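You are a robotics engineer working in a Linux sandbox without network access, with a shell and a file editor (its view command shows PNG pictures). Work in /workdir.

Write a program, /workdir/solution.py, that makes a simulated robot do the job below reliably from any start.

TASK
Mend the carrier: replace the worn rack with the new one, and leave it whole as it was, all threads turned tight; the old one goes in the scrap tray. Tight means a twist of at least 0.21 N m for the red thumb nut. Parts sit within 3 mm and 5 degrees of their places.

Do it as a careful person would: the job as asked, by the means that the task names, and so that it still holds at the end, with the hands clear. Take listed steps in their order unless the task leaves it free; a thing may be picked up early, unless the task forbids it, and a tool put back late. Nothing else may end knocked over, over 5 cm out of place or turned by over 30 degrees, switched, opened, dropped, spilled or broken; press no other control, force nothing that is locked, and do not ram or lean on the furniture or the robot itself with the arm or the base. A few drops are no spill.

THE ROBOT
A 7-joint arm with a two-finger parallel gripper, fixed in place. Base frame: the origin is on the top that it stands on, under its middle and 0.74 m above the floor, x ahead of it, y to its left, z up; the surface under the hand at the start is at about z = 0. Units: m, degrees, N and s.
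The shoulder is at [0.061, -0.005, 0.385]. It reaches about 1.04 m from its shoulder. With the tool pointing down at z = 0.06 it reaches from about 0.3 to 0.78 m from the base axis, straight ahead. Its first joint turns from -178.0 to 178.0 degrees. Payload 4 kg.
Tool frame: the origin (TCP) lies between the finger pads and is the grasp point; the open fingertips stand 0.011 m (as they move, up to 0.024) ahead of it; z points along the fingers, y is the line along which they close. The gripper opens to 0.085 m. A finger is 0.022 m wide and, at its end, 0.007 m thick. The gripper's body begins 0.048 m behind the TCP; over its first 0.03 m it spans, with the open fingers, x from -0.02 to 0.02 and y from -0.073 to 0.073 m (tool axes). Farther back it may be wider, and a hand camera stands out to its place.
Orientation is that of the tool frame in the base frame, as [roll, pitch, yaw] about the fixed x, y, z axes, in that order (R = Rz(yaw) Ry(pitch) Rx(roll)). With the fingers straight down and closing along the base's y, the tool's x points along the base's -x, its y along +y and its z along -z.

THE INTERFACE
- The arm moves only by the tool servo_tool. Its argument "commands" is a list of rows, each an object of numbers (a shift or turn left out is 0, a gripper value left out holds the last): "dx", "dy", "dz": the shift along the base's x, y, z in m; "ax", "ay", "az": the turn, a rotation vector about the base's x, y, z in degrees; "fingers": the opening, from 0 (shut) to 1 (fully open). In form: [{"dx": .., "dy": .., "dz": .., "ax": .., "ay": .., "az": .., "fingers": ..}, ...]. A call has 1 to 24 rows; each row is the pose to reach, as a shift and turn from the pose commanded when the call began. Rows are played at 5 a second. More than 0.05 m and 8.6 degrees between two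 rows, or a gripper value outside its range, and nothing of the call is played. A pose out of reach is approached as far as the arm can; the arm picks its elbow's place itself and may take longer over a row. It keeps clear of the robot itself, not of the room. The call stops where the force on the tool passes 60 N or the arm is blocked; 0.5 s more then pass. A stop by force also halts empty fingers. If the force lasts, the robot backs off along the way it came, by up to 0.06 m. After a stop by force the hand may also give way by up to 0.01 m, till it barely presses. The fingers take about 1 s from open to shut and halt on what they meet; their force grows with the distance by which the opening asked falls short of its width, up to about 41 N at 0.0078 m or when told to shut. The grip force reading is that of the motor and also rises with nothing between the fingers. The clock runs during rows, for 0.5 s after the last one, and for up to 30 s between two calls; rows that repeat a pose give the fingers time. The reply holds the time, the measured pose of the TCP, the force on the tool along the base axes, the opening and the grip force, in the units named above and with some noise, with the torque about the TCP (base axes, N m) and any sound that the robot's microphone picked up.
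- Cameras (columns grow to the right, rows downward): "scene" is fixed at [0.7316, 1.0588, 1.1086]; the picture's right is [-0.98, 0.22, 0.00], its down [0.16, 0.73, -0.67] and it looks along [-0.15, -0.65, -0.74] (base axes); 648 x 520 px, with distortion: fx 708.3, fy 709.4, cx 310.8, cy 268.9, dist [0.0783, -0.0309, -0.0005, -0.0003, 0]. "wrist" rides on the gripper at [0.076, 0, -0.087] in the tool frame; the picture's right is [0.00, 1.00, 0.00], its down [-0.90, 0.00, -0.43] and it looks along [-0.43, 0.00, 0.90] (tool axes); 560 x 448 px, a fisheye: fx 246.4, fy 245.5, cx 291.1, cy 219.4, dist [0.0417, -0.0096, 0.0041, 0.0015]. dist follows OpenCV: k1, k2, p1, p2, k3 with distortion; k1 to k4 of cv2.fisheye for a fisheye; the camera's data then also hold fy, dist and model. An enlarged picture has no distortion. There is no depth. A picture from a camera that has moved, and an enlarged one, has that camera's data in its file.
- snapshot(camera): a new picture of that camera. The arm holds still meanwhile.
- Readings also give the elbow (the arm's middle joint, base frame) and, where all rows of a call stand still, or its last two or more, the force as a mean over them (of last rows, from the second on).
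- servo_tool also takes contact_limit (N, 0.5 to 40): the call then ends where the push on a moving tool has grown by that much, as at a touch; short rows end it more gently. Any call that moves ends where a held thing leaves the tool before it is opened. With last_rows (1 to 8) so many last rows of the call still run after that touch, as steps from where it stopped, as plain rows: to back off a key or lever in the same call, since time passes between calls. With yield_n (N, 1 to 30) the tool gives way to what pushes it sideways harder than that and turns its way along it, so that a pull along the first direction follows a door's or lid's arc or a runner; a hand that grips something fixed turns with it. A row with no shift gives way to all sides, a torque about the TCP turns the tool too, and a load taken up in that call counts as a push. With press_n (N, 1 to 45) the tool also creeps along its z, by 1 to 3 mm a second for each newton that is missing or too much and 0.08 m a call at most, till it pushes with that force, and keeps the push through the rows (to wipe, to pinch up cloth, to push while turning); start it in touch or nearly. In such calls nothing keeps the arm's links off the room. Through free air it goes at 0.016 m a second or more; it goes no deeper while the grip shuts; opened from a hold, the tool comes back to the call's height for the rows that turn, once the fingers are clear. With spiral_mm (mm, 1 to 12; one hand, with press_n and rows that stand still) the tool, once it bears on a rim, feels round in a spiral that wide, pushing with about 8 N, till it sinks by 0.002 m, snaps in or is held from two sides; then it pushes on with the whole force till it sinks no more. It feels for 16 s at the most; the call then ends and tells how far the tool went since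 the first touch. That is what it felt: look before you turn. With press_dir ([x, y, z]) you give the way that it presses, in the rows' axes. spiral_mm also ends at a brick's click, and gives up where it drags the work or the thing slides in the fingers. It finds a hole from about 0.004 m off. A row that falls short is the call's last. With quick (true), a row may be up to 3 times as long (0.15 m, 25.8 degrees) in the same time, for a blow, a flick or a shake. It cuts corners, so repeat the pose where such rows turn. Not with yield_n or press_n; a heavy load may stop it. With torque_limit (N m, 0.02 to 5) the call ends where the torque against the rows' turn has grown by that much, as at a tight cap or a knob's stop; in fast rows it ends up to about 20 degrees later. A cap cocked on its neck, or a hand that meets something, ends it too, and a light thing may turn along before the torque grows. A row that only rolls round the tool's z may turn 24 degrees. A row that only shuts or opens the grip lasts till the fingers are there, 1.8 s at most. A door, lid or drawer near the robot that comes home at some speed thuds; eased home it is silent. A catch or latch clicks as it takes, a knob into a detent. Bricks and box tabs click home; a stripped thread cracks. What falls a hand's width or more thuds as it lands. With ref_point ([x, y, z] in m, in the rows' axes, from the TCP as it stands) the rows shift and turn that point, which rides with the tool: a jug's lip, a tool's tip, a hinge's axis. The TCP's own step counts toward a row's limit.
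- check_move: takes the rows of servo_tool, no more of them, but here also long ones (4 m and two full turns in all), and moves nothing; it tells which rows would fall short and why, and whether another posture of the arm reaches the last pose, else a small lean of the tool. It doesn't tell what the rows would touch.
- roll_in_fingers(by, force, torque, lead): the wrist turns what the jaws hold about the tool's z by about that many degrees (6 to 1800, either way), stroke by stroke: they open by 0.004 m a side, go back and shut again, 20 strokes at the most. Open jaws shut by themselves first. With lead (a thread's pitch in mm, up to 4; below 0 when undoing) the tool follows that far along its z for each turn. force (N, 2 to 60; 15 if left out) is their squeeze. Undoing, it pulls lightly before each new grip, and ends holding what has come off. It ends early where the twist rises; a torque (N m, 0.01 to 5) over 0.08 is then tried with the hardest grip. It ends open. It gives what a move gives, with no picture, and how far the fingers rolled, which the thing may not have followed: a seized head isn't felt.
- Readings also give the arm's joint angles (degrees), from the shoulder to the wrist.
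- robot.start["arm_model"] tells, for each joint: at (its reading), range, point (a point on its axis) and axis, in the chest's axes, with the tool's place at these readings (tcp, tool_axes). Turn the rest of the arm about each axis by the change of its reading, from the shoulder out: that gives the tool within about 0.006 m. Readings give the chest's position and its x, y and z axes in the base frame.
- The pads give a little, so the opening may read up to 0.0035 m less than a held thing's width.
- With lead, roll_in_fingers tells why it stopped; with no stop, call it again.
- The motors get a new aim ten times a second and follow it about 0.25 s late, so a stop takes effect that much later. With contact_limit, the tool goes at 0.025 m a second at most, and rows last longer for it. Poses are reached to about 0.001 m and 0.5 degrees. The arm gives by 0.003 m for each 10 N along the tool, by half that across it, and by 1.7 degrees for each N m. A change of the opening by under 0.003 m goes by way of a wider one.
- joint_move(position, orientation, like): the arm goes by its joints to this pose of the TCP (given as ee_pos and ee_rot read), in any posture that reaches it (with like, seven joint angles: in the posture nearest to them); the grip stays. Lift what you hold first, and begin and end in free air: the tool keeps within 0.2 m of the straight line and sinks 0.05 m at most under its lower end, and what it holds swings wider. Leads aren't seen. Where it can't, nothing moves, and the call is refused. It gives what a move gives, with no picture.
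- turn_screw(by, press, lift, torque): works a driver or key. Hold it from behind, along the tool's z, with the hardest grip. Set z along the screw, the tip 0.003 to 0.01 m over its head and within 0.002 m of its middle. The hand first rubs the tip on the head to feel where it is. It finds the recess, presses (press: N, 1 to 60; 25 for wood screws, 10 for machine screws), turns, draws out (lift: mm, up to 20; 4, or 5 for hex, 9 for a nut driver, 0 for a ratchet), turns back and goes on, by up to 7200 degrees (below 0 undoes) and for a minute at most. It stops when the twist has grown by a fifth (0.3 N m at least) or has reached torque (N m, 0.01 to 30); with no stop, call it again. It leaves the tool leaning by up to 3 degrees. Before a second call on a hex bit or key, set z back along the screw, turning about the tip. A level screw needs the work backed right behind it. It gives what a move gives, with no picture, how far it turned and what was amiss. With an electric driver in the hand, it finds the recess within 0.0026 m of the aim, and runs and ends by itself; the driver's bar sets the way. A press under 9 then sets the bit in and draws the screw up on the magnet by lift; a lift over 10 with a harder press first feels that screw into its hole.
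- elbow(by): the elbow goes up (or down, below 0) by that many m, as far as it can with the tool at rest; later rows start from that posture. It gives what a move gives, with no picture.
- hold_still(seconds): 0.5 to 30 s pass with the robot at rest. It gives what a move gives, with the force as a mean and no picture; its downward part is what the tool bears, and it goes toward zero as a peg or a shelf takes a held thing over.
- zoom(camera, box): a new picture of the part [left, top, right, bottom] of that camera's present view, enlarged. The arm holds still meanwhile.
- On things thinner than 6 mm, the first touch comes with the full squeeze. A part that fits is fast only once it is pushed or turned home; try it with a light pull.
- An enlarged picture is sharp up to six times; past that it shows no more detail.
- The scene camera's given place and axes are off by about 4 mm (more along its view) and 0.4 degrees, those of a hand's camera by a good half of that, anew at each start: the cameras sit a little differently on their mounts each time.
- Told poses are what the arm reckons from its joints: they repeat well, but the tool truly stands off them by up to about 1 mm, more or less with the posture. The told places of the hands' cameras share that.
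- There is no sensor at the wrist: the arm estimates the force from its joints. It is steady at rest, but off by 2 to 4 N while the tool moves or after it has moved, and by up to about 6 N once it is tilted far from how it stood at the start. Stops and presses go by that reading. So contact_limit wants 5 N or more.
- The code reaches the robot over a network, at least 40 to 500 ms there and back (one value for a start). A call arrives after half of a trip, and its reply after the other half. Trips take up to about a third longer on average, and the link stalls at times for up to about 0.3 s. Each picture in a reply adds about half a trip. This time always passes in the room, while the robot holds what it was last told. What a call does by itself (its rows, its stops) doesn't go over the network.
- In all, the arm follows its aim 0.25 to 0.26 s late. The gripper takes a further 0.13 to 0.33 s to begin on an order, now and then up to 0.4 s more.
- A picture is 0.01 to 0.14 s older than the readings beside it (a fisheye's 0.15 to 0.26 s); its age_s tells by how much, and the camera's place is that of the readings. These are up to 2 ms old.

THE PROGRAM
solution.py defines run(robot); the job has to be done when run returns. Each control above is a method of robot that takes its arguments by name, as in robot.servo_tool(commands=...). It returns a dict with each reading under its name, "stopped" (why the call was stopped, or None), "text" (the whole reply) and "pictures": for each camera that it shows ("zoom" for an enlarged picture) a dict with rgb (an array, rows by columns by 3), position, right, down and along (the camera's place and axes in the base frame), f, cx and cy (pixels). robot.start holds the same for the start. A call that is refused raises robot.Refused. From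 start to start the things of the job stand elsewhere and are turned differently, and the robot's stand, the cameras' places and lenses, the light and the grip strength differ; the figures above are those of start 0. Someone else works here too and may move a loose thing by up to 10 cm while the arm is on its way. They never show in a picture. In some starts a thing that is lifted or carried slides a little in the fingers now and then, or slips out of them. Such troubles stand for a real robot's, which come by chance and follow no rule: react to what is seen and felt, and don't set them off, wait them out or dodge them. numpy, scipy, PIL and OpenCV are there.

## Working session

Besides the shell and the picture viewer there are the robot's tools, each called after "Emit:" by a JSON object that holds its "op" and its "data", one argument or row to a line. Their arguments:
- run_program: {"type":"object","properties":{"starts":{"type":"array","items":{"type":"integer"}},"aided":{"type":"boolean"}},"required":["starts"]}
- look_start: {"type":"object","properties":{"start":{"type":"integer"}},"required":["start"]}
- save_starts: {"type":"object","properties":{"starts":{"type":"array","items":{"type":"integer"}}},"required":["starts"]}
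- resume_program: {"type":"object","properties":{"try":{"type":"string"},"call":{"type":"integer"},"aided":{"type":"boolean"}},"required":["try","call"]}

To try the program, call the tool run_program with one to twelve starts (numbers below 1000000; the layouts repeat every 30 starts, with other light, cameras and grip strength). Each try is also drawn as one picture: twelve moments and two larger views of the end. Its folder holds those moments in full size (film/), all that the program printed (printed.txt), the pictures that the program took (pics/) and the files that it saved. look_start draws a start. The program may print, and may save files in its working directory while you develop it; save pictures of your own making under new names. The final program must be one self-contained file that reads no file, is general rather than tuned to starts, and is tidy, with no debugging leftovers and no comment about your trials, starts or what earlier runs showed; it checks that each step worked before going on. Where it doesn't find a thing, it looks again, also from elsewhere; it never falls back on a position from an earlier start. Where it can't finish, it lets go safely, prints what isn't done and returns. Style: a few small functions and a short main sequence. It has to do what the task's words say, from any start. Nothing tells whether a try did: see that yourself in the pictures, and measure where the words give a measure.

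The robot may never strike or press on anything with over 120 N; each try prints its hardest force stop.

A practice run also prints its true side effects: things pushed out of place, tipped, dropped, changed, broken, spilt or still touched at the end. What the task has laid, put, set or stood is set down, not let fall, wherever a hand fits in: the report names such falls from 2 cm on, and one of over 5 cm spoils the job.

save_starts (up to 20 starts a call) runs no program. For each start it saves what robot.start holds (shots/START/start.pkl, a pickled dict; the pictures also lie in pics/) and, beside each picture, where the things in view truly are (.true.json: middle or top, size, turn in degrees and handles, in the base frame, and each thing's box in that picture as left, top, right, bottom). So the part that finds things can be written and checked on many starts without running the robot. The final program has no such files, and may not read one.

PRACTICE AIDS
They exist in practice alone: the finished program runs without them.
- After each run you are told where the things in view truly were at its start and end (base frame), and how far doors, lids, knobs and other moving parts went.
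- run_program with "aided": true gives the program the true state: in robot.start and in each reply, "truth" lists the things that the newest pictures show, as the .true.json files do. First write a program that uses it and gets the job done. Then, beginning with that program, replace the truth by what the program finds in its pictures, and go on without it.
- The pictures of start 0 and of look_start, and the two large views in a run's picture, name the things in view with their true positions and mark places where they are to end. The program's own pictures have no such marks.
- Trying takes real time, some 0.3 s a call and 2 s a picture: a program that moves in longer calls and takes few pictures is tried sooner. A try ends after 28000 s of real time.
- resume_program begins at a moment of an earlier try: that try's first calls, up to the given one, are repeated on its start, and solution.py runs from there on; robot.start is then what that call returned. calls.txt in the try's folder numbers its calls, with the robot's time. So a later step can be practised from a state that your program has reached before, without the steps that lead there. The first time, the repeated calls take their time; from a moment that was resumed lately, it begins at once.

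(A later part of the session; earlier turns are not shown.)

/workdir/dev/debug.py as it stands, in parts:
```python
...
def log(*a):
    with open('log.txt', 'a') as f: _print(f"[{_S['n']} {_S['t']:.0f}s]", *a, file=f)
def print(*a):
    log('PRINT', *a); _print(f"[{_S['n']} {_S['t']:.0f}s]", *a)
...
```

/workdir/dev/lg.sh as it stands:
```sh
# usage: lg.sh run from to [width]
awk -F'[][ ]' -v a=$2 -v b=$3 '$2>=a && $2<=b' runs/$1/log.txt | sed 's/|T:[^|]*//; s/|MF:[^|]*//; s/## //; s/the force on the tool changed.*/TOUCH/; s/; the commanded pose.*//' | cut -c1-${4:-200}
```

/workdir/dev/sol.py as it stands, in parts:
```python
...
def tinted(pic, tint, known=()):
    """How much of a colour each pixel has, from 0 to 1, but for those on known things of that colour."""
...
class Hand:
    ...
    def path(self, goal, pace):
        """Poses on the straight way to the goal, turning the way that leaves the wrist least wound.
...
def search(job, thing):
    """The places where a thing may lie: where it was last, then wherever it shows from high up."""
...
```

```bash
cd /workdir && sh dev/lg.sh 017_start27 396 442 210 | grep -v "spot\|fit"
```

```text
[396 904s] located the far nut 0 180 (681.5,248.6,0.0|0.00,0.00,-8.48)
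[397 918s] servo 4 pos:[0.684,0.249,0.1146]|rot:[-179.8,9.1,21.6]|F:[1.8,-1.0,-0.5]|op:0.0443|ff:0.1|q:[22.0,77.6,2.5,22.4,-2.5,89.1,0.5]
[398 919s] servo 4 pos:[0.6838,0.2495,0.0738]|rot:[-179.8,9.1,21.5]|F:[1.1,-1.9,0.3]|op:0.0443|ff:0.1|q:[22.0,80.5,2.4,23.1,-2.6,85.5,0.5]
[398 919s] arrive (-0.4,-0.0,0.2|0.13,-0.10,0.05)
[399 922s] servo 8 pos:[0.6838,0.2496,0.0293]|rot:[-179.8,9.1,21.5]|F:[1.7,-0.4,1.0]|op:0.0443|ff:0.1|q:[22.0,84.7,2.5,21.7,-2.7,82.8,0.5]
[400 923s] servo 1 pos:[0.6839,0.2496,0.0294]|rot:[-179.8,9.0,21.5]|F:[1.5,-0.1,0.0]|op:0.0443|ff:0.1|q:[22.0,84.6,2.5,21.8,-2.6,82.7,0.5]
[401 924s] servo 1 pos:[0.6839,0.2496,0.0294]|rot:[-179.8,9.0,21.6]|F:[1.3,-0.2,0.1]|op:0.0289|ff:40.6|q:[22.0,84.6,2.5,21.8,-2.6,82.7,0.5]
[402 926s] servo 4 pos:[0.684,0.249,0.1194]|rot:[-179.8,9.0,21.6]|F:[1.6,-0.2,-1.2]|op:0.0289|ff:40.6|q:[21.9,77.3,2.3,22.3,-2.4,89.5,0.5]
[403 928s] servo 1 pos:[0.6836,0.2492,0.1442]|rot:[-179.8,8.1,21.6]|F:[1.7,-1.0,-1.5]|op:0.0289|ff:41.0|q:[22.0,74.0,2.2,25.1,-2.3,89.0,0.5]
[404 931s] servo 5 pos:[0.6898,0.1543,0.1436]|rot:[-179.9,0.1,13.9]|F:[1.4,-1.1,0.8]|op:0.0289|ff:40.6|q:[14.6,60.5,2.6,55.6,-2.7,64.0,1.7]
[404 931s] arrive (0.4,-0.1,0.7|0.10,-0.10,-0.14)
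[405 933s] servo 7 pos:[0.6894,0.1542,0.1446]|rot:[-179.7,-55.0,13.5]|F:[1.3,0.9,0.9]|op:0.0289|ff:40.4|q:[11.5,54.2,-2.8,116.1,-1.0,-45.3,2.7]
[406 935s] servo 5 pos:[0.6895,0.1541,0.0599]|rot:[-179.8,-54.9,13.5]|F:[1.0,2.3,1.9]|op:0.0289|ff:40.9|q:[11.7,66.7,-2.4,111.8,-0.4,-53.3,2.5]
[406 935s] arrive (-0.1,0.0,0.1|-0.01,-0.10,0.15)
[407 938s] servo 9 pos:[0.6898,0.1541,0.0266]|rot:[-179.7,-55.3,13.4]|F:[1.4,2.0,3.7]|op:0.0275|ff:41.0|q:[11.8,71.8,-2.3,109.3,-0.2,-56.3,2.4]|stopped in row 9:TOUCH
[408 939s] servo 1 pos:[0.6898,0.1536,0.0284]|rot:[-179.8,-55.1,13.4]|F:[1.5,2.3,1.2]|op:0.0275|ff:40.7|q:[11.8,71.4,-2.2,109.4,-0.3,-55.8,2.4]
[409 940s] servo 1 pos:[0.6899,0.1538,0.0286]|rot:[-179.7,-55.1,13.4]|F:[1.3,2.3,1.6]|op:0.0416|ff:0.0|q:[11.8,71.4,-2.2,109.4,-0.3,-55.9,2.4]
[410 943s] servo 9 pos:[0.65,0.1442,0.0571]|rot:[-179.7,-55.2,13.4]|F:[3.2,2.4,0.7]|op:0.0416|ff:0.0|q:[11.6,67.5,-2.4,118.9,-0.4,-61.6,2.5]
[411 944s] servo 2 pos:[0.6501,0.1444,0.1155]|rot:[-179.7,-55.1,13.4]|F:[1.8,2.2,0.4]|op:0.0416|ff:0.0|q:[11.5,58.3,-2.8,122.5,-0.8,-55.8,2.7]
[412 945s] servo 1 pos:[0.6492,0.1441,0.1396]|rot:[-179.7,-55.1,13.4]|F:[3.1,1.0,1.3]|op:0.0416|ff:0.0|q:[11.4,54.3,-2.9,123.6,-1.0,-53.0,2.7]
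[413 948s] servo 7 pos:[0.6504,0.1447,0.1401]|rot:[-179.9,-0.2,13.8]|F:[1.3,-0.9,0.2]|op:0.0416|ff:0.0|q:[15.0,55.2,3.0,68.8,-3.1,55.9,2.2]
[414 949s] servo 4 pos:[0.6893,0.1538,0.1149]|rot:[179.9,0.2,13.8]|F:[1.4,0.1,-0.5]|op:0.0853|ff:0.0|q:[15.0,62.7,3.2,56.5,-3.2,61.1,1.9]
[414 949s] arrive (-0.2,0.3,0.1|-0.10,-0.20,-0.04)
[419 949s] located the far nut 0 180 (714.4,158.5,0.0|0.00,0.00,0.56)
[420 961s] servo 2 pos:[0.7166,0.1587,0.1156]|rot:[179.6,7.9,15.5]|F:[-0.3,-1.9,-1.5]|op:0.0448|ff:0.0|q:[14.4,76.6,3.8,24.3,-3.0,87.0,2.6]
[421 963s] servo 4 pos:[0.7166,0.159,0.0738]|rot:[179.6,8.0,15.6]|F:[0.7,-0.4,0.1]|op:0.0448|ff:0.0|q:[14.5,79.7,3.7,24.8,-3.0,83.4,2.6]
[421 963s] arrive (-0.2,0.3,0.4|0.15,0.01,-0.20)
[422 965s] servo 8 pos:[0.7167,0.1593,0.0286]|rot:[179.6,8.0,15.5]|F:[2.0,-2.2,1.1]|op:0.0448|ff:0.0|q:[14.4,83.9,3.7,23.5,-3.1,80.6,2.5]
[423 966s] servo 1 pos:[0.7169,0.159,0.029]|rot:[179.6,7.9,15.5]|F:[1.9,-2.1,0.7]|op:0.0448|ff:0.0|q:[14.4,83.8,3.7,23.5,-3.1,80.6,2.5]
[424 968s] servo 1 pos:[0.7169,0.1591,0.0291]|rot:[179.6,7.9,15.5]|F:[1.4,-1.9,0.9]|op:0.0275|ff:41.1|q:[14.4,83.8,3.7,23.5,-3.1,80.6,2.5]
[425 969s] servo 4 pos:[0.7163,0.1591,0.1178]|rot:[179.6,8.0,15.5]|F:[2.8,-0.6,-1.7]|op:0.0275|ff:41.3|q:[14.4,76.5,3.6,24.2,-2.8,87.4,2.5]
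[426 971s] servo 1 pos:[0.7162,0.159,0.1429]|rot:[179.6,7.9,15.5]|F:[1.1,-0.7,-0.7]|op:0.0275|ff:40.5|q:[14.4,75.0,3.6,22.9,-2.8,90.0,2.5]
[427 973s] servo 4 pos:[0.6898,0.1538,0.1437]|rot:[179.9,0.0,13.8]|F:[2.7,-0.6,0.4]|op:0.0275|ff:40.8|q:[14.9,60.4,3.0,55.8,-2.7,63.8,1.6]
[427 973s] arrive (0.3,0.4,0.0|-0.10,0.00,-0.04)
[428 975s] servo 7 pos:[0.6893,0.1545,0.1437]|rot:[179.9,-55.2,14.0]|F:[1.7,2.4,0.6]|op:0.0275|ff:40.3|q:[11.5,54.4,-3.0,116.1,-1.2,-45.7,3.3]
[429 977s] servo 5 pos:[0.6899,0.1543,0.0598]|rot:[179.9,-55.0,14.0]|F:[2.6,2.3,0.0]|op:0.0275|ff:40.9|q:[11.6,66.8,-2.6,111.7,-0.5,-53.5,3.0]
[429 977s] arrive (0.1,-0.1,0.5|0.10,0.00,-0.14)
[430 980s] servo 9 pos:[0.6898,0.154,0.0295]|rot:[179.9,-55.0,14.0]|F:[1.1,1.8,3.4]|op:0.0275|ff:40.8|q:[11.6,71.2,-2.5,109.5,-0.2,-55.7,2.9]|stopped in row 8:TOUCH
[431 981s] servo 1 pos:[0.6898,0.1542,0.0315]|rot:[179.9,-55.0,14.0]|F:[1.8,1.7,-0.2]|op:0.0275|ff:40.8|q:[11.6,70.9,-2.5,109.6,-0.3,-55.5,3.0]
[432 982s] servo 1 pos:[0.6899,0.1542,0.0316]|rot:[179.9,-55.1,14.0]|F:[2.0,1.5,0.4]|op:0.0416|ff:0.1|q:[11.6,70.9,-2.5,109.6,-0.3,-55.6,3.0]
[433 985s] servo 9 pos:[0.6501,0.1439,0.0599]|rot:[179.9,-55.1,14.0]|F:[2.1,1.8,0.9]|op:0.0416|ff:0.0|q:[11.4,67.1,-2.6,119.1,-0.3,-61.3,3.0]
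[434 986s] servo 2 pos:[0.6497,0.1448,0.1146]|rot:[179.9,-55.0,14.0]|F:[2.6,2.3,0.2]|op:0.0416|ff:0.0|q:[11.3,58.4,-3.0,122.5,-0.8,-55.8,3.2]
[435 987s] servo 1 pos:[0.6493,0.1441,0.1397]|rot:[179.9,-55.0,14.0]|F:[1.4,2.7,0.6]|op:0.0416|ff:0.1|q:[11.1,54.3,-3.1,123.6,-1.0,-52.8,3.2]
[436 990s] servo 7 pos:[0.6498,0.1446,0.1401]|rot:[-179.8,0.0,13.8]|F:[1.4,-0.7,1.0]|op:0.0416|ff:0.1|q:[15.0,55.2,3.1,68.5,-3.3,56.3,2.3]
[437 991s] servo 4 pos:[0.6894,0.154,0.1146]|rot:[-179.8,0.0,13.8]|F:[-0.2,-2.1,0.6]|op:0.0853|ff:0.0|q:[14.8,62.7,3.2,56.6,-3.5,60.8,2.1]
[437 991s] arrive (-0.1,0.1,0.4|0.20,-0.00,-0.04)
[442 991s] located the far nut 0 180 (715.6,160.3,0.0|0.00,0.00,-4.19)
```

```bash
cd /workdir && python3 -c "
import cv2,numpy as np,glob
fs=['runs/017_start27/pics/280_wrist.png','runs/017_start27/pics/288_wrist.png']+sorted(glob.glob('runs/017_start27/pics/34[5-9]_*.png'))
print(fs, sorted(glob.glob('runs/017_start27/pics/2[89]*.png'))[:20])
ims=[cv2.imread(f) for f in fs if cv2.imread(f) is not None]
cv2.imwrite('/tmp/m.png',np.hstack([cv2.resize(i,(560,448)) for i in ims[:3]]))
"
```

```text
['runs/017_start27/pics/280_wrist.png', 'runs/017_start27/pics/288_wrist.png', 'runs/017_start27/pics/345_zoom.png', 'runs/017_start27/pics/348_wrist.png', 'runs/017_start27/pics/349_zoom.png'] ['runs/017_start27/pics/280_wrist.png', 'runs/017_start27/pics/281_zoom.png', 'runs/017_start27/pics/282_zoom.png', 'runs/017_start27/pics/283_zoom.png', 'runs/017_start27/pics/284_zoom.png', 'runs/017_start27/pics/285_zoom.png', 'runs/017_start27/pics/286_zoom.png', 'runs/017_start27/pics/287_zoom.png', 'runs/017_start27/pics/288_zoom.png', 'runs/017_start27/pics/296_zoom.png'][ WARN:0@0.078] global loadsave.cpp:275 findDecoder imread_('runs/017_start27/pics/288_wrist.png'): can't open/read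 file: check file path/integrity
```

View /tmp/m.png

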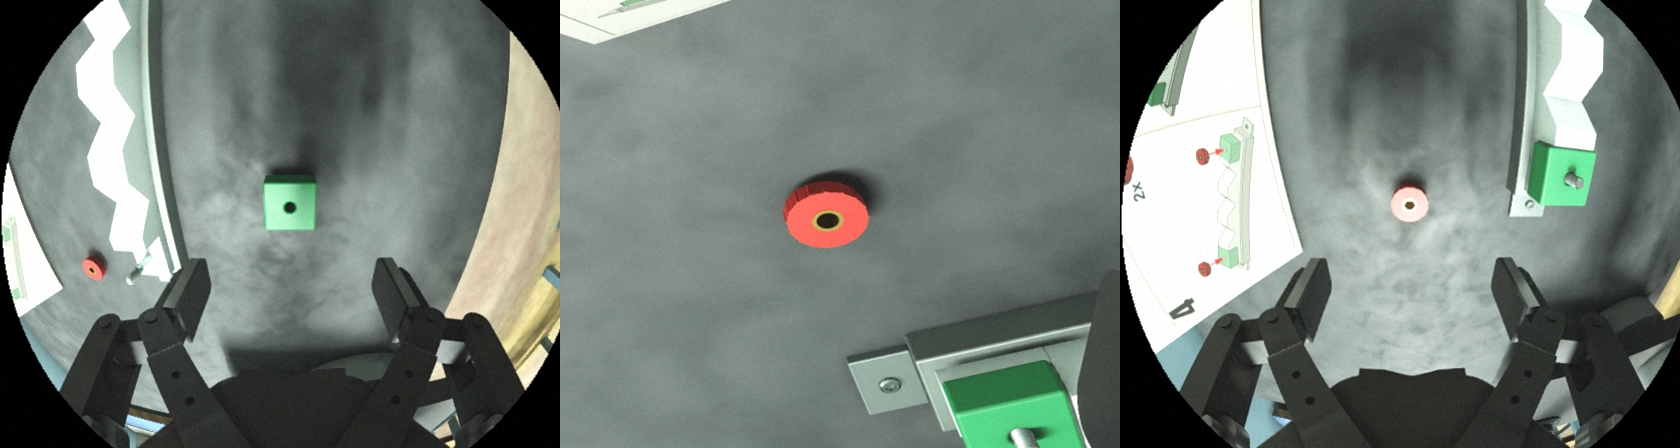

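```bash
cd /workdir && python3 -c "
import cv2,numpy as np,sys
sys.path.insert(0,'dev')
import sol
im=cv2.imread('runs/017_start27/pics/348_wrist.png')[:,:,::-1]
print(im[190:222:4,275:305:4].reshape(8,-1))
s=sol.tinted({'rgb':im},'red'); print(s[184:226:3,268:312:3].round(1))
"; rm -rf dev/__pycache__; sh dev/lg.sh 017_start1 78 294 150 | grep -v "spot\|arrive" | awk '/fit/{ if ($0 ~ /q=0\.[5-9]/) print; next} {print}' | head -90
```

```text
[[106  81  76 247 192 185 255 218 209 255 222 213 255 220 210 255 215 207
  236 187 180  79  58  53]
 [251 203 192 255 223 211 255 220 210 254 218 209 255 224 213 255 226 214
  255 224 212 248 207 200]
 [255 222 215 255 228 220 252 226 215 255 242 235 255 254 246 251 221 214
  255 227 216 255 226 217]
 [255 226 218 254 227 218 255 252 244 119 107  76 122 107  75 255 255 251
  255 229 221 255 233 227]
 [255 232 223 255 231 224 255 255 252  97  77  37  98  76  36 255 255 254
  254 236 228 253 235 229]
 [254 232 222 254 233 224 255 248 242 255 255 251 255 255 254 255 253 250
  251 237 228 254 237 233]
 [254 231 222 255 236 228 255 238 232 255 241 235 255 240 235 255 243 236
  255 239 234 255 239 234]
 [174 181 173 250 233 224 255 242 235 252 236 232 254 240 234 255 246 238
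  250 232 225 171 174 167]]
[[0.  0.  0.  0.  0.2 1.  1.  1.  1.  0.9 0.4 0.  0.  0.  0. ]
 [0.  0.  0.  0.4 1.  1.  1.  1.  1.  1.  1.  0.5 0.  0.  0. ]
 [0.  0.  0.1 1.  0.6 0.4 0.4 0.3 0.4 0.5 0.6 0.9 0.2 0.  0. ]
 [0.  0.  0.8 0.4 0.3 0.3 0.4 0.4 0.3 0.3 0.3 0.3 0.7 0.  0. ]
 [0.  0.  0.5 0.3 0.3 0.3 0.3 0.2 0.3 0.3 0.3 0.2 0.3 0.1 0. ]
 [0.  0.1 0.3 0.3 0.2 0.1 0.  0.  0.  0.1 0.2 0.2 0.2 0.2 0. ]
 [0.  0.1 0.3 0.2 0.1 0.  0.  0.2 0.  0.  0.2 0.1 0.1 0.1 0. ]
 [0.  0.1 0.2 0.2 0.1 0.  0.4 0.6 0.5 0.  0.  0.1 0.1 0.1 0. ]
 [0.  0.  0.2 0.2 0.1 0.  0.  0.3 0.  0.  0.  0.  0.  0.  0. ]
 [0.  0.  0.2 0.1 0.1 0.  0.  0.  0.  0.  0.  0.  0.  0.  0. ]
 [0.  0.  0.1 0.1 0.1 0.  0.  0.  0.  0.  0.  0.  0.  0.  0. ]
 [0.  0.  0.  0.  0.  0.  0.  0.  0.  0.  0.  0.  0.  0.  0. ]
 [0.  0.  0.  0.  0.  0.  0.  0.  0.  0.  0.  0.  0.  0.  0. ]
 [0.  0.  0.  0.  0.  0.  0.  0.  0.  0.  0.  0.  0.  0.  0. ]]
[78 171s] servo 1 pos:[0.2718,0.2253,0.1146]|rot:[-179.8,0.0,60.6]|F:[-1.5,1.9,0.8]|op:0.0|ff:29.3|q:[43.4,34.9,-3.9,132.3,9.3,13.1,4.9]
[78 171s] PRINT Amiss: injected drop
[79 173s] servo 1 pos:[0.2718,0.2253,0.1146]|rot:[-179.9,0.0,60.6]|F:[-1.3,1.8,0.9]|op:0.0459|ff:0.0|q:[43.4,34.9,-3.9,132.3,9.3,13.1,4.9]
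[80 174s] servo 3 pos:[0.2716,0.225,0.1447]|rot:[-179.9,0.0,60.6]|F:[-0.1,1.9,-1.2]|op:0.0459|ff:0.0|q:[41.9,29.6,-5.9,131.4,8.4,19.3,5.6]
[81 176s] servo 4 pos:[0.2718,0.2254,0.1149]|rot:[179.8,0.0,44.9]|F:[-0.5,0.5,0.0]|op:0.0849|ff:0.0|q:[46.2,34.7,-0.7,132.4,2.8,12.9,-4.7]
[85 176s] fit40 red 0 90 (368.5,220.0,0.1|0.00,0.00,-123.07) q=0.69 n=94 ERR [ 0.5 -1.   1.1] yaw 89.9 tilt 90
[99 215s] servo 23 pos:[0.3686,0.2206,0.1151]|rot:[179.7,0.1,-123.0]|F:[0.4,1.0,-0.4]|op:0.0849|ff:0.1|q:[63.5,44.0,41.0,120.7,-52.7,35.3,-107.6]
[103 215s] fit192 red 0 90 (367.9,219.5,0.0|0.00,0.00,-123.18) q=0.52 n=94 ERR [-0.1 -1.5  1. ] yaw 89.8 tilt 90
[107 215s] fit226 red 0 90 (370.6,201.5,16.1|0.36,-0.18,134.82) q=0.54 n=90 ERR [  2.7 -19.5  17.1] yaw -12.2 tilt 90
[115 215s] fit303 red 0 90 (362.9,193.1,45.4|0.31,0.25,137.02) q=0.52 n=90 ERR [ -5.1 -27.8  46.4] yaw -10.0 tilt 90
[118 252s] servo 8 pos:[0.4101,0.2494,0.3601]|rot:[179.9,0.0,-123.0]|F:[0.3,0.2,-0.9]|op:0.0849|ff:0.0|q:[76.7,27.3,62.5,93.5,-25.0,74.7,-133.0]
[119 257s] servo 22 pos:[0.4123,0.2463,0.3597]|rot:[179.7,-0.1,34.9]|F:[-1.7,0.9,0.5]|op:0.0849|ff:0.2|q:[52.0,19.4,23.4,92.9,-7.8,69.3,7.9]
[123 257s] fit343 red 0 90 (369.9,220.9,2.4|0.00,0.00,-123.07) q=0.76 n=94 ERR [ 1.9 -0.1  3.4] yaw 89.9 tilt 90
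[123 257s] fit344 red 0 90 (369.8,220.9,2.4|0.00,0.00,-123.07) q=0.76 n=94 ERR [ 1.8 -0.1  3.4] yaw 89.9 tilt 90
[123 257s] fit352 red 0 90 (366.8,216.0,3.1|0.00,0.00,56.93) q=0.55 n=94 ERR [-1.2 -5.   4.1] yaw -90.1 tilt 90
[127 257s] fit381 red 0 90 (369.0,221.5,3.2|-4.62,-0.04,-123.10) q=0.72 n=94 ERR [ 2.  -0.1  4.1] yaw 89.9 tilt 90
[127 257s] fit382 red 0 90 (371.6,219.9,3.4|6.71,-0.06,-123.09) q=0.73 n=94 ERR [ 2.1 -0.1  4.3] yaw 89.9 tilt 90
[135 257s] fit452 red 0 90 (377.7,207.1,10.7|-0.14,-0.94,134.96) q=0.56 n=94 ERR [  9.9 -14.1  11.7] yaw -12.0 tilt 90
[137 298s] servo 20 pos:[0.4099,0.2505,0.3603]|rot:[-179.9,-0.1,-123.3]|F:[-0.3,2.3,-1.0]|op:0.0849|ff:0.0|q:[76.6,27.1,61.8,93.5,-24.5,74.4,-134.0]
[138 301s] servo 10 pos:[0.3696,0.221,0.115]|rot:[-179.9,-0.1,-123.2]|F:[-1.5,-0.2,-0.9]|op:0.0849|ff:0.0|q:[63.8,44.0,40.8,120.4,-51.9,35.0,-108.9]
[146 301s] fit530 red 0 90 (370.4,201.0,16.7|0.30,-0.00,134.86) q=0.54 n=90 ERR [  2.4 -19.9  17.7] yaw -12.1 tilt 90
[150 301s] fit569 red 0 90 (357.7,188.5,56.7|-0.37,-0.00,134.77) q=0.54 n=94 ERR [-10.3 -32.6  57.7] yaw -12.2 tilt 90
[154 301s] fit607 red 0 90 (359.5,190.6,57.1|0.82,-0.32,138.48) q=0.54 n=90 ERR [ -8.2 -30.3  58.1] yaw -8.5 tilt 90
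[156 336s] servo 8 pos:[0.4098,0.2497,0.3601]|rot:[-179.8,0.0,-123.1]|F:[0.8,2.4,-2.3]|op:0.0849|ff:0.0|q:[76.3,26.6,60.9,93.7,-23.9,73.9,-134.3]
[157 341s] servo 22 pos:[0.4929,0.2502,0.36]|rot:[179.9,-0.2,30.1]|F:[0.0,1.0,0.1]|op:0.0849|ff:0.0|q:[42.8,28.4,21.0,78.7,-10.1,74.5,8.6]
[159 344s] servo 13 pos:[0.5857,-0.1083,0.3598]|rot:[-179.9,0.1,-11.5]|F:[-0.9,0.4,-3.4]|op:0.0849|ff:0.0|q:[6.6,35.4,34.5,70.3,-19.6,80.1,14.7]
[163 355s] servo 10 pos:[0.4447,0.1928,0.3601]|rot:[-179.9,-0.2,-82.4]|F:[-0.8,1.3,-0.7]|op:0.0849|ff:0.2|q:[63.3,24.4,53.5,93.4,-20.2,72.5,-88.5]
[164 358s] servo 9 pos:[0.4133,0.177,0.1426]|rot:[-180.0,0.0,-82.2]|F:[1.1,1.5,-1.6]|op:0.0849|ff:0.0|q:[52.8,39.9,38.1,116.9,-40.9,37.1,-69.4]
[179 393s] servo 7 pos:[0.4447,0.1928,0.36]|rot:[-179.9,0.1,-82.2]|F:[-0.5,0.8,-3.0]|op:0.0849|ff:0.1|q:[63.3,24.3,53.6,93.6,-20.4,72.4,-88.1]
[180 396s] servo 24 pos:[0.1664,0.0449,0.36]|rot:[-180.0,-0.1,-107.2]|F:[-0.4,2.6,-1.5]|op:0.0849|ff:0.1|q:[68.7,-30.8,21.6,133.9,11.2,75.5,-160.0]|ou
[180 396s] PRINT Amiss: a pose was out of reach
[181 401s] servo 20 pos:[0.3539,0.314,0.3597]|rot:[180.0,0.1,44.8]|F:[-1.0,0.4,-1.6]|op:0.0849|ff:0.1|q:[62.8,19.5,22.2,92.6,-7.7,69.6,5.8]
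[182 404s] servo 10 pos:[0.2706,0.2257,0.1157]|rot:[-180.0,-0.1,44.6]|F:[0.6,1.9,-1.4]|op:0.0849|ff:0.1|q:[53.1,34.5,8.6,132.9,-21.0,13.7,19.1]
[186 404s] fit832 red 0 90 (368.4,220.2,0.1|0.00,0.00,-123.08) q=0.66 n=94 ERR [ 0.4 -0.8  1.1] yaw 89.9 tilt 90
[200 446s] servo 23 pos:[0.3678,0.2212,0.1152]|rot:[-179.8,0.0,-123.0]|F:[-1.2,0.8,-0.7]|op:0.0849|ff:0.1|q:[71.1,48.9,52.8,121.0,-61.1,43.0,-100.3]
[204 446s] fit985 red 0 90 (368.2,219.2,0.3|0.00,0.00,-123.20) q=0.54 n=94 ERR [ 0.2 -1.8  1.3] yaw 89.8 tilt 90
[216 446s] fit1095 red 0 90 (361.4,191.4,53.5|0.11,1.56,137.86) q=0.52 n=92 ERR [ -6.9 -29.3  54.5] yaw -9.1 tilt 90
[219 485s] servo 8 pos:[0.4099,0.2497,0.3607]|rot:[-179.8,0.1,-123.0]|F:[-1.8,3.3,-0.7]|op:0.0849|ff:0.0|q:[82.1,32.7,74.8,93.8,-32.0,78.4,-125.9]
[220 490s] servo 22 pos:[0.4122,0.2464,0.3601]|rot:[180.0,-0.1,35.0]|F:[-1.2,1.0,-2.3]|op:0.0849|ff:0.2|q:[58.6,20.3,33.1,93.2,-11.7,69.9,11.9]
[224 490s] fit1135 red 0 90 (370.0,221.2,3.2|0.00,0.00,-123.09) q=0.74 n=94 ERR [2.  0.2 4.2] yaw 89.9 tilt 90
[224 490s] fit1136 red 0 90 (370.0,221.2,3.1|0.00,0.00,-123.07) q=0.74 n=94 ERR [2.  0.2 4.1] yaw 89.9 tilt 90
[224 490s] fit1144 red 0 90 (366.9,216.3,3.9|0.00,0.00,56.92) q=0.54 n=94 ERR [-1.1 -4.7  4.9] yaw -90.1 tilt 90
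[228 490s] fit1173 red 0 90 (369.0,222.0,3.2|-4.75,-0.01,-123.09) q=0.74 n=94 ERR [2.1 0.3 4.1] yaw 89.9 tilt 90
[228 490s] fit1174 red 0 90 (370.3,221.5,4.5|-0.36,-0.18,-123.09) q=0.72 n=94 ERR [2.4 0.5 5.5] yaw 89.9 tilt 90
[228 490s] fit1182 red 0 90 (371.8,219.0,23.4|0.78,2.03,56.93) q=0.52 n=94 ERR [ 4.3 -1.7 24.4] yaw -90.1 tilt 90
[232 490s] fit1212 red 0 90 (374.8,222.0,15.9|5.84,-1.34,-122.69) q=0.65 n=94 ERR [ 5.7  2.1 16.8] yaw 90.3 tilt 90
[236 490s] fit1244 red 0 90 (378.1,207.7,14.2|-0.15,-0.92,134.94) q=0.54 n=94 ERR [ 10.2 -13.5  15.2] yaw -12.1 tilt 90
[238 530s] servo 20 pos:[0.4098,0.2498,0.3601]|rot:[-180.0,0.1,-123.3]|F:[-1.1,0.6,-2.3]|op:0.0849|ff:0.0|q:[81.5,32.2,73.7,93.9,-31.6,78.1,-126.7]
[239 532s] servo 10 pos:[0.3696,0.2206,0.115]|rot:[-180.0,0.1,-123.2]|F:[-0.5,1.5,-1.5]|op:0.0849|ff:0.0|q:[70.5,48.8,52.4,120.8,-61.1,42.9,-100.2]
[243 532s] fit1289 red 0 90 (368.0,219.3,0.0|0.00,0.00,-123.19) q=0.53 n=94 ERR [-0.  -1.7  1. ] yaw 89.8 tilt 90
[247 532s] fit1322 red 0 90 (370.7,201.4,16.1|0.40,-0.16,134.85) q=0.54 n=90 ERR [  2.8 -19.6  17.1] yaw -12.2 tilt 90
[251 532s] fit1361 red 0 90 (358.0,188.7,53.5|-0.01,-0.20,134.79) q=0.55 n=94 ERR [-10.  -32.4  54.5] yaw -12.2 tilt 90
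[255 532s] fit1399 red 0 90 (360.4,191.4,53.9|0.65,-0.60,138.25) q=0.54 n=90 ERR [ -7.3 -29.6  54.9] yaw -8.8 tilt 90
[257 573s] servo 24 pos:[0.3609,0.1986,0.1345]|rot:[179.8,0.2,64.5]|F:[-1.8,2.0,0.8]|op:0.0849|ff:0.1|q:[39.0,34.2,7.6,122.7,-10.0,23.8,40.9]
[258 576s] servo 11 pos:[0.3575,0.1889,0.142]|rot:[179.9,0.2,134.5]|F:[-2.0,0.3,-0.8]|op:0.0849|ff:0.1|q:[23.6,33.4,-11.8,123.6,16.3,24.3,86.1]
[262 576s] fit1440 red 0 90 (368.1,220.1,-0.7|0.00,0.00,-123.15) q=0.80 n=94 ERR [ 0.1 -0.9  0.3] yaw 89.9 tilt 90
[262 576s] fit1449 red 0 90 (365.0,215.1,-1.2|0.00,0.00,56.75) q=0.69 n=94 ERR [-3.  -5.9 -0.2] yaw -90.2 tilt 90
[266 576s] fit1478 red 0 90 (368.2,221.7,9.7|-2.89,4.43,-121.78) q=0.57 n=90 ERR [ 0.2 -0.7 10.7] yaw 91.2 tilt 90
[276 613s] servo 24 pos:[0.3648,0.2124,0.1222]|rot:[-179.9,0.0,-53.0]|F:[0.8,1.2,-0.4]|op:0.0849|ff:0.1|q:[60.8,41.1,37.1,122.0,-47.7,32.4,-41.3]
[277 616s] servo 11 pos:[0.3677,0.2207,0.1149]|rot:[180.0,0.0,-123.2]|F:[0.1,0.2,-1.5]|op:0.0849|ff:0.1|q:[70.8,48.8,52.6,120.9,-61.1,43.1,-100.3]
[281 616s] fit1593 red 0 90 (368.1,219.4,0.0|0.00,0.00,-123.22) q=0.55 n=94 ERR [ 0.1 -1.6  1. ] yaw 89.8 tilt 90
[289 616s] fit1665 red 0 90 (359.3,190.7,58.5|0.27,0.12,138.50) q=0.53 n=90 ERR [ -8.7 -30.2  59.5] yaw -8.5 tilt 90
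[293 616s] fit1703 red 0 90 (361.0,191.2,53.0|0.15,1.60,137.53) q=0.54 n=92 ERR [ -7.3 -29.5  54. ] yaw -9.5 tilt 90
[294 616s] located the near nut 0 90 (368.1,219.4,0.0|0.00,0.00,-123.22)
[294 616s] STEP take_off the near nut 2
[294 616s] STEP take_off the near block 0
```

```bash
cd /workdir && sh dev/lg.sh 017_start17 200 250 230 | grep -v "spot\|fit"
```

```text
[200 486s] servo 1 pos:[0.4671,0.0992,0.0389]|rot:[-179.9,0.2,34.6]|F:[0.8,-1.3,1.0]|op:0.036|ff:37.9|q:[6.1,52.0,-10.8,111.4,26.8,19.3,-3.7]
[201 488s] servo 4 pos:[0.4669,0.0993,0.1261]|rot:[180.0,0.3,34.6]|F:[-0.1,0.2,-2.6]|op:0.036|ff:38.0|q:[0.6,41.4,-18.9,110.8,24.0,32.0,-1.2]
[202 490s] servo 1 pos:[0.4665,0.0997,0.1513]|rot:[180.0,-0.1,34.6]|F:[1.2,0.0,-0.9]|op:0.036|ff:37.9|q:[-0.7,38.3,-20.7,110.6,22.4,35.0,0.2]
[202 490s] PRINT INJECT drop 9 12
[203 494s] servo 12 pos:[0.682,0.2509,0.1516]|rot:[-179.9,0.2,112.0]|F:[1.0,-0.7,-0.2]|op:0.0853|ff:0.0|q:[10.3,68.4,-37.7,45.9,36.4,74.4,74.5]|heard:thud
[204 496s] servo 1 pos:[0.682,0.2509,0.1515]|rot:[-179.8,0.2,112.0]|F:[1.5,-0.8,0.5]|op:0.0|ff:28.1|q:[10.3,68.4,-37.7,45.9,36.3,74.4,74.5]
[204 496s] PRINT Amiss: injected drop
[205 498s] servo 1 pos:[0.6819,0.2509,0.1514]|rot:[-179.8,0.2,112.0]|F:[1.2,-0.6,0.5]|op:0.0521|ff:0.1|q:[10.3,68.4,-37.7,45.9,36.3,74.4,74.5]
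[206 501s] servo 11 pos:[0.6931,0.3058,0.1996]|rot:[-179.8,-0.1,45.2]|F:[-0.5,-0.8,-0.4]|op:0.0853|ff:0.0|q:[20.1,70.2,-28.6,27.1,26.6,85.7,12.5]
[206 501s] arrive (0.2,-0.1,0.4|0.20,0.10,-0.27)
[207 501s] located the worn rack 0 0 (659.4,277.3,2.4|12.24,0.38,91.52)
[207 501s] STEP scrap the worn rack 2
[208 512s] servo 15 pos:[0.4252,-0.0556,0.2003]|rot:[179.8,0.1,38.9]|F:[1.9,-1.4,0.1]|op:0.0853|ff:0.0|q:[-33.5,30.5,-34.1,117.1,26.7,39.9,21.1]
[208 512s] arrive (-0.5,-0.5,-0.3|-0.20,-0.10,-0.02)
[209 512s] located the scrap tray 0 0 (399.5,-76.4,0.0|0.00,0.00,38.80)
[210 517s] servo 15 pos:[0.6584,0.311,0.1997]|rot:[180.0,0.1,91.3]|F:[-0.9,-0.1,-1.0]|op:0.0853|ff:0.1|q:[16.3,66.2,-39.3,41.6,36.2,80.4,49.7]
[210 517s] arrive (0.2,-0.1,0.3|-0.00,-0.10,0.22)
[211 517s] located the worn rack 0 0 (660.1,276.4,1.2|8.18,0.81,91.46)
[211 517s] DRAG the worn rack [45.  0.  0.]
[212 537s] servo 3 pos:[0.6706,0.2776,0.1146]|rot:[-171.7,0.9,91.4]|F:[-0.4,-0.9,0.2]|op:0.0|ff:19.3|q:[16.5,78.7,-38.0,26.6,34.3,87.7,59.0]
[213 538s] servo 4 pos:[0.6708,0.2774,0.0767]|rot:[-171.7,0.9,91.4]|F:[0.4,-0.3,0.2]|op:0.0|ff:30.8|q:[16.5,81.5,-37.3,27.1,34.4,84.3,59.0]
[213 538s] arrive (-0.4,-0.2,-0.3|0.12,-0.08,0.08)
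[214 541s] servo 8 pos:[0.6711,0.2777,0.0515]|rot:[-171.8,0.9,91.4]|F:[0.2,-0.5,0.5]|op:0.0|ff:30.8|q:[16.8,83.7,-36.6,26.5,34.3,82.6,59.3]|stopped in row 7:TOUCH
[215 542s] servo 1 pos:[0.6716,0.2775,0.0511]|rot:[-171.8,0.8,91.4]|F:[-0.3,-0.6,3.5]|op:0.0|ff:30.7|q:[16.7,83.7,-36.6,26.4,34.3,82.6,59.4]
[216 544s] servo 11 pos:[0.6961,0.2777,0.0495]|rot:[-172.2,0.9,91.4]|F:[-0.3,-1.1,1.0]|op:0.0|ff:30.8|q:[22.5,92.4,-35.9,1.2,33.9,94.2,68.2]|out of reach,approached as far as the arm can:row 7 (row 7:joint 4 at its end (1 is at th
[216 544s] PRINT Amiss: a pose was out of reach
[217 546s] servo 1 pos:[0.6963,0.2777,0.0497]|rot:[-172.3,0.9,91.4]|F:[-0.2,-1.3,0.9]|op:0.0499|ff:0.0|q:[22.5,92.4,-35.9,1.2,33.9,94.1,68.2]
[218 548s] servo 5 pos:[0.6954,0.2766,0.1151]|rot:[-175.0,-0.5,91.4]|F:[1.0,-0.8,-1.3]|op:0.0499|ff:0.2|q:[17.3,78.5,-30.9,24.2,27.9,84.8,62.2]
[218 548s] STEP scrap the worn rack 3
[219 552s] servo 15 pos:[0.4256,-0.0561,0.1999]|rot:[-179.8,-0.3,38.9]|F:[0.2,0.6,-0.5]|op:0.0849|ff:0.0|q:[-27.5,28.5,-24.7,117.2,18.4,37.8,29.7]
[219 552s] arrive (-0.4,0.5,0.1|0.20,0.30,-0.10)
[220 552s] located the scrap tray 0 0 (399.4,-76.4,0.0|0.00,0.00,38.80)
[221 558s] servo 15 pos:[0.6592,0.3098,0.2004]|rot:[179.9,0.0,91.5]|F:[0.1,-0.8,0.1]|op:0.0849|ff:0.0|q:[17.8,64.7,-32.4,42.0,29.6,78.8,52.3]
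[221 558s] arrive (-0.1,-0.1,-0.4|-0.10,0.00,-0.04)
[222 558s] located the worn rack 0 0 (660.4,277.4,1.4|8.28,0.84,91.26)
[222 558s] DRAG the worn rack [45.  0.  0.]
[223 578s] servo 3 pos:[0.671,0.2781,0.115]|rot:[-171.6,0.7,91.4]|F:[0.9,-1.1,0.1]|op:0.0|ff:27.3|q:[17.6,78.1,-31.5,26.0,27.7,87.3,60.7]
[224 580s] servo 4 pos:[0.6713,0.2783,0.0768]|rot:[-171.6,0.7,91.4]|F:[-0.7,-0.9,0.3]|op:0.0|ff:27.5|q:[17.6,81.0,-30.8,26.4,27.8,84.0,60.8]
[224 580s] arrive (-0.5,-0.1,-0.2|0.12,0.12,-0.16)
[225 583s] servo 8 pos:[0.672,0.2779,0.0506]|rot:[-171.6,0.7,91.4]|F:[-0.7,-1.9,0.2]|op:0.0|ff:27.3|q:[17.8,83.3,-30.3,25.6,27.8,82.3,61.2]|stopped in row 7:TOUCH
[226 584s] servo 1 pos:[0.6719,0.2779,0.0504]|rot:[-171.6,0.7,91.4]|F:[0.4,-1.2,3.4]|op:0.0|ff:27.7|q:[17.8,83.3,-30.3,25.8,27.7,82.2,61.1]
[227 586s] servo 11 pos:[0.6957,0.2777,0.0491]|rot:[-172.1,0.6,91.4]|F:[-0.1,-0.6,-0.9]|op:0.0|ff:27.9|q:[22.4,92.3,-29.6,1.2,27.3,94.2,68.4]|out of reach,approached as far as the arm can:row 7 (row 7:joint 4 at its end (1 is at t
[227 586s] PRINT Amiss: a pose was out of reach
[228 588s] servo 1 pos:[0.6958,0.2777,0.0492]|rot:[-172.1,0.6,91.4]|F:[0.0,0.1,-0.7]|op:0.0496|ff:0.0|q:[22.3,92.3,-29.6,1.3,27.3,94.2,68.4]
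[229 590s] servo 5 pos:[0.6961,0.277,0.115]|rot:[-174.9,-0.7,91.4]|F:[0.4,-0.1,-0.8]|op:0.0496|ff:0.0|q:[17.3,78.8,-30.8,23.4,27.6,85.2,62.6]
[229 590s] STEP scrap the worn rack 4
[230 594s] servo 15 pos:[0.4257,-0.0557,0.1997]|rot:[-180.0,-0.3,38.9]|F:[0.5,0.1,0.7]|op:0.0853|ff:0.0|q:[-25.9,28.1,-22.7,117.4,17.0,37.4,31.0]
[230 594s] arrive (0.0,0.4,0.3|0.00,0.30,-0.10)
[231 594s] located the scrap tray 0 0 (399.5,-76.3,0.0|0.00,0.00,38.78)
[232 600s] servo 15 pos:[0.66,0.3106,0.2001]|rot:[179.8,0.0,91.2]|F:[1.2,0.9,0.1]|op:0.0853|ff:0.1|q:[18.3,64.6,-30.8,41.6,28.3,78.6,52.5]
[232 600s] arrive (-0.3,0.3,-0.1|-0.20,0.00,0.06)
[233 600s] located the worn rack 0 0 (664.1,279.2,0.0|0.00,0.00,91.27)
[233 600s] DRAG the worn rack [45.  0.  0.]
[234 603s] servo 3 pos:[0.6642,0.2785,0.1151]|rot:[-179.9,0.0,91.1]|F:[-0.4,0.0,-1.0]|op:0.0|ff:24.4|q:[14.6,68.6,-29.3,49.4,29.4,67.8,52.8]
[235 605s] servo 4 pos:[0.6645,0.2791,0.0763]|rot:[-179.8,0.0,91.1]|F:[0.4,1.1,-0.1]|op:0.0|ff:30.6|q:[14.9,71.7,-28.4,49.7,30.0,64.4,52.5]
[235 605s] arrive (-0.1,0.4,-0.3|0.20,0.00,0.17)
[236 607s] servo 8 pos:[0.6644,0.2784,0.0484]|rot:[-179.8,0.0,91.1]|F:[0.4,-0.6,0.8]|op:0.0|ff:28.3|q:[15.2,74.1,-27.6,49.5,30.2,62.1,52.5]|stopped in row 7:TOUCH
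[237 608s] servo 1 pos:[0.665,0.2788,0.0482]|rot:[-179.9,0.0,91.1]|F:[-0.3,-1.1,3.1]|op:0.0|ff:27.9|q:[15.1,74.1,-27.6,49.5,30.3,62.0,52.5]
[238 612s] servo 11 pos:[0.7095,0.2791,0.0484]|rot:[-179.9,-0.1,91.0]|F:[-2.6,-0.1,4.4]|op:0.0|ff:28.1|q:[17.1,81.0,-27.9,30.8,29.0,71.8,59.4]
[239 613s] servo 2 pos:[0.71,0.2789,0.1158]|rot:[-179.9,0.0,91.1]|F:[-0.5,-0.7,0.4]|op:0.0|ff:30.4|q:[17.1,75.7,-28.2,30.4,27.9,77.4,59.8]
[240 615s] servo 5 pos:[0.6636,0.3123,0.2008]|rot:[179.8,-0.1,91.0]|F:[0.2,-0.8,1.3]|op:0.0853|ff:0.0|q:[19.1,64.9,-28.7,40.1,26.2,79.0,53.6]
[240 615s] arrive (-0.4,0.2,-0.8|-0.20,0.10,0.27)
[242 634s] servo 4 pos:[0.7097,0.3133,0.2]|rot:[178.2,-0.9,86.8]|F:[0.9,1.3,0.3]|op:0.0853|ff:0.1|q:[21.5,72.1,-27.0,22.0,25.9,86.1,55.5]
[242 634s] arrive (-0.4,0.5,0.0|-0.05,-0.07,0.01)
[243 634s] located the worn rack 0 0 (705.4,280.5,0.0|0.00,0.00,86.71)
[244 636s] servo 3 pos:[0.7082,0.3133,0.1154]|rot:[179.7,-0.2,86.8]|F:[0.3,-0.3,0.5]|op:0.0484|ff:0.0|q:[21.4,78.3,-25.9,23.4,25.7,80.3,55.2]
[245 638s] servo 4 pos:[0.708,0.314,0.0723]|rot:[179.9,-0.1,86.8]|F:[0.4,-0.2,1.3]|op:0.0484|ff:0.0|q:[21.6,81.7,-25.3,23.2,25.7,77.2,55.2]
[245 638s] arrive (0.1,0.6,0.2|-0.10,0.10,-0.09)
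[246 641s] servo 8 pos:[0.7079,0.3135,0.0274]|rot:[179.9,-0.1,86.8]|F:[-0.1,-1.2,0.9]|op:0.0484|ff:0.1|q:[21.8,85.7,-24.7,22.1,25.7,74.2,55.5]
[247 642s] servo 1 pos:[0.7082,0.3134,0.0279]|rot:[179.9,-0.1,86.8]|F:[0.3,-0.1,0.0]|op:0.0484|ff:0.0|q:[21.8,85.6,-24.7,22.2,25.7,74.2,55.5]
[248 644s] servo 1 pos:[0.7081,0.3134,0.0278]|rot:[179.9,-0.1,86.8]|F:[0.7,0.0,0.4]|op:0.0341|ff:38.2|q:[21.8,85.6,-24.7,22.2,25.7,74.2,55.5]
[249 646s] servo 4 pos:[0.7079,0.313,0.1144]|rot:[-180.0,-0.1,86.8]|F:[0.2,-0.8,-1.7]|op:0.0341|ff:37.9|q:[21.2,78.8,-28.3,22.6,28.0,81.1,55.0]
[250 650s] servo 15 pos:[0.4349,-0.0485,0.1154]|rot:[180.0,-0.2,38.9]|F:[0.8,-0.2,-1.6]|op:0.0341|ff:37.2|q:[-18.7,39.4,-15.3,119.4,24.1,23.9,23.4]
[250 650s] arrive (-0.1,0.5,-0.2|-0.00,0.20,-0.12)
```

```bash
cd /workdir && python3 - <<'EOF'
import glob,re,numpy as np
S={'nut height':[], 'cal':[], 'held nut':[], 'held block':[], 'held new rack':[], 'held worn rack':[], 'nutspot':[]}
for f in sorted(glob.glob('runs/01[3-7]_start*/log.txt')):
    L=open(f).read().split('\n'); st=f.split('/')[1]
    incal=True
    for i,l in enumerate(L):
        if 'mount' in l: incal=False
        if incal and ' fit' in l and 'red' in l: S['cal'].append((float(re.search(r'q=([\d.]+)',l)[1]),st))
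        if incal and 'spot red' in l: S['nutspot'].append((float(l.split()[6]),st))
        if 'nut height' in l: S['nut height'].append((float(re.search(r'q=([\d.]+)',L[i-1])[1]),st))
        if '] held' in l:
            k='held '+('nut' if 'nut' in l else 'block' if 'block' in l else 'new rack' if 'new' in l else 'worn rack')
            S[k].append((float(l.split()[-1]),st))
for k,v in S.items():
    v.sort(); print(k,len(v),'median',v[len(v)//2][0],v[:6])
EOF
```

```text
Traceback (most recent call last):
  File "<stdin>", line 9, in <module>
ValueError: could not convert string to float: '(454.7,106.9,58.0|0.00,0.00,0.00)'
```

```bash
cd /workdir && cat > dev/margins.py <<'EOF'
import glob,re,sys,numpy as np
S={'nut height':[], 'cal':[], 'held nut':[], 'held block':[], 'held new rack':[], 'held worn rack':[], 'nutspot':[], 'rackspot':[]}
for f in sorted(glob.glob(f'runs/{sys.argv[1]}_start*/log.txt')):
    L=open(f).read().split('\n'); st=f.split('/')[1]
    incal=True
    for i,l in enumerate(L):
        if 'mount' in l: incal=False
        if incal and ' fit' in l and 'red' in l: S['cal'].append((float(re.search(r'q=([\d.]+)',l)[1]),st))
        if incal and 'spot red' in l: S['nutspot'].append((float(l.split()[-2]),st))
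        if incal and 'spot yellow' in l: S['rackspot'].append((float(l.split()[-2]),st))
        if 'nut height' in l: S['nut height'].append((float(re.search(r'q=([\d.]+)',L[i-1])[1]),st))
        if '] held' in l:
            k='held '+('nut' if 'nut' in l else 'block' if 'block' in l else 'new rack' if 'new' in l else 'worn rack')
            S[k].append((float(l.split()[-1]),st))
for k,v in S.items():
    v.sort(); print(k,len(v),'median',v[len(v)//2][0],v[:6])
EOF
python3 dev/margins.py '01[3-7]'
```

```text
nut height 120 median 0.91 [(0.82, '015_start10'), (0.82, '015_start18'), (0.82, '017_start19'), (0.82, '017_start19'), (0.82, '017_start8'), (0.83, '015_start12')]
cal 252 median 0.93 [(0.71, '015_start12'), (0.73, '015_start13'), (0.73, '016_start25'), (0.74, '016_start24'), (0.74, '016_start28'), (0.74, '017_start6')]
held nut 137 median 0.85 [(0.68, '015_start11'), (0.72, '017_start26'), (0.73, '016_start25'), (0.73, '017_start17'), (0.74, '016_start21'), (0.75, '015_start11')]
held block 136 median 0.72 [(0.56, '015_start22'), (0.58, '017_start27'), (0.59, '016_start20'), (0.59, '016_start24'), (0.6, '016_start21'), (0.61, '015_start14')]
held new rack 53 median 0.56 [(0.46, '016_start27'), (0.48, '017_start27'), (0.51, '015_start22'), (0.52, '013_start4'), (0.53, '015_start14'), (0.53, '016_start29')]
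held worn rack 31 median 0.56 [(0.52, '017_start17'), (0.53, '017_start8'), (0.54, '015_start16'), (0.54, '015_start3'), (0.54, '015_start5'), (0.54, '016_start25')]
nutspot 84 median 0.65 [(0.29, '016_start27'), (0.29, '017_start27'), (0.3, '016_start29'), (0.31, '015_start22'), (0.4, '015_start15'), (0.4, '015_start16')]
rackspot 42 median 0.87 [(0.75, '017_start7'), (0.76, '015_start18'), (0.78, '015_start15'), (0.78, '016_start27'), (0.78, '017_start27'), (0.8, '013_start8')]
```

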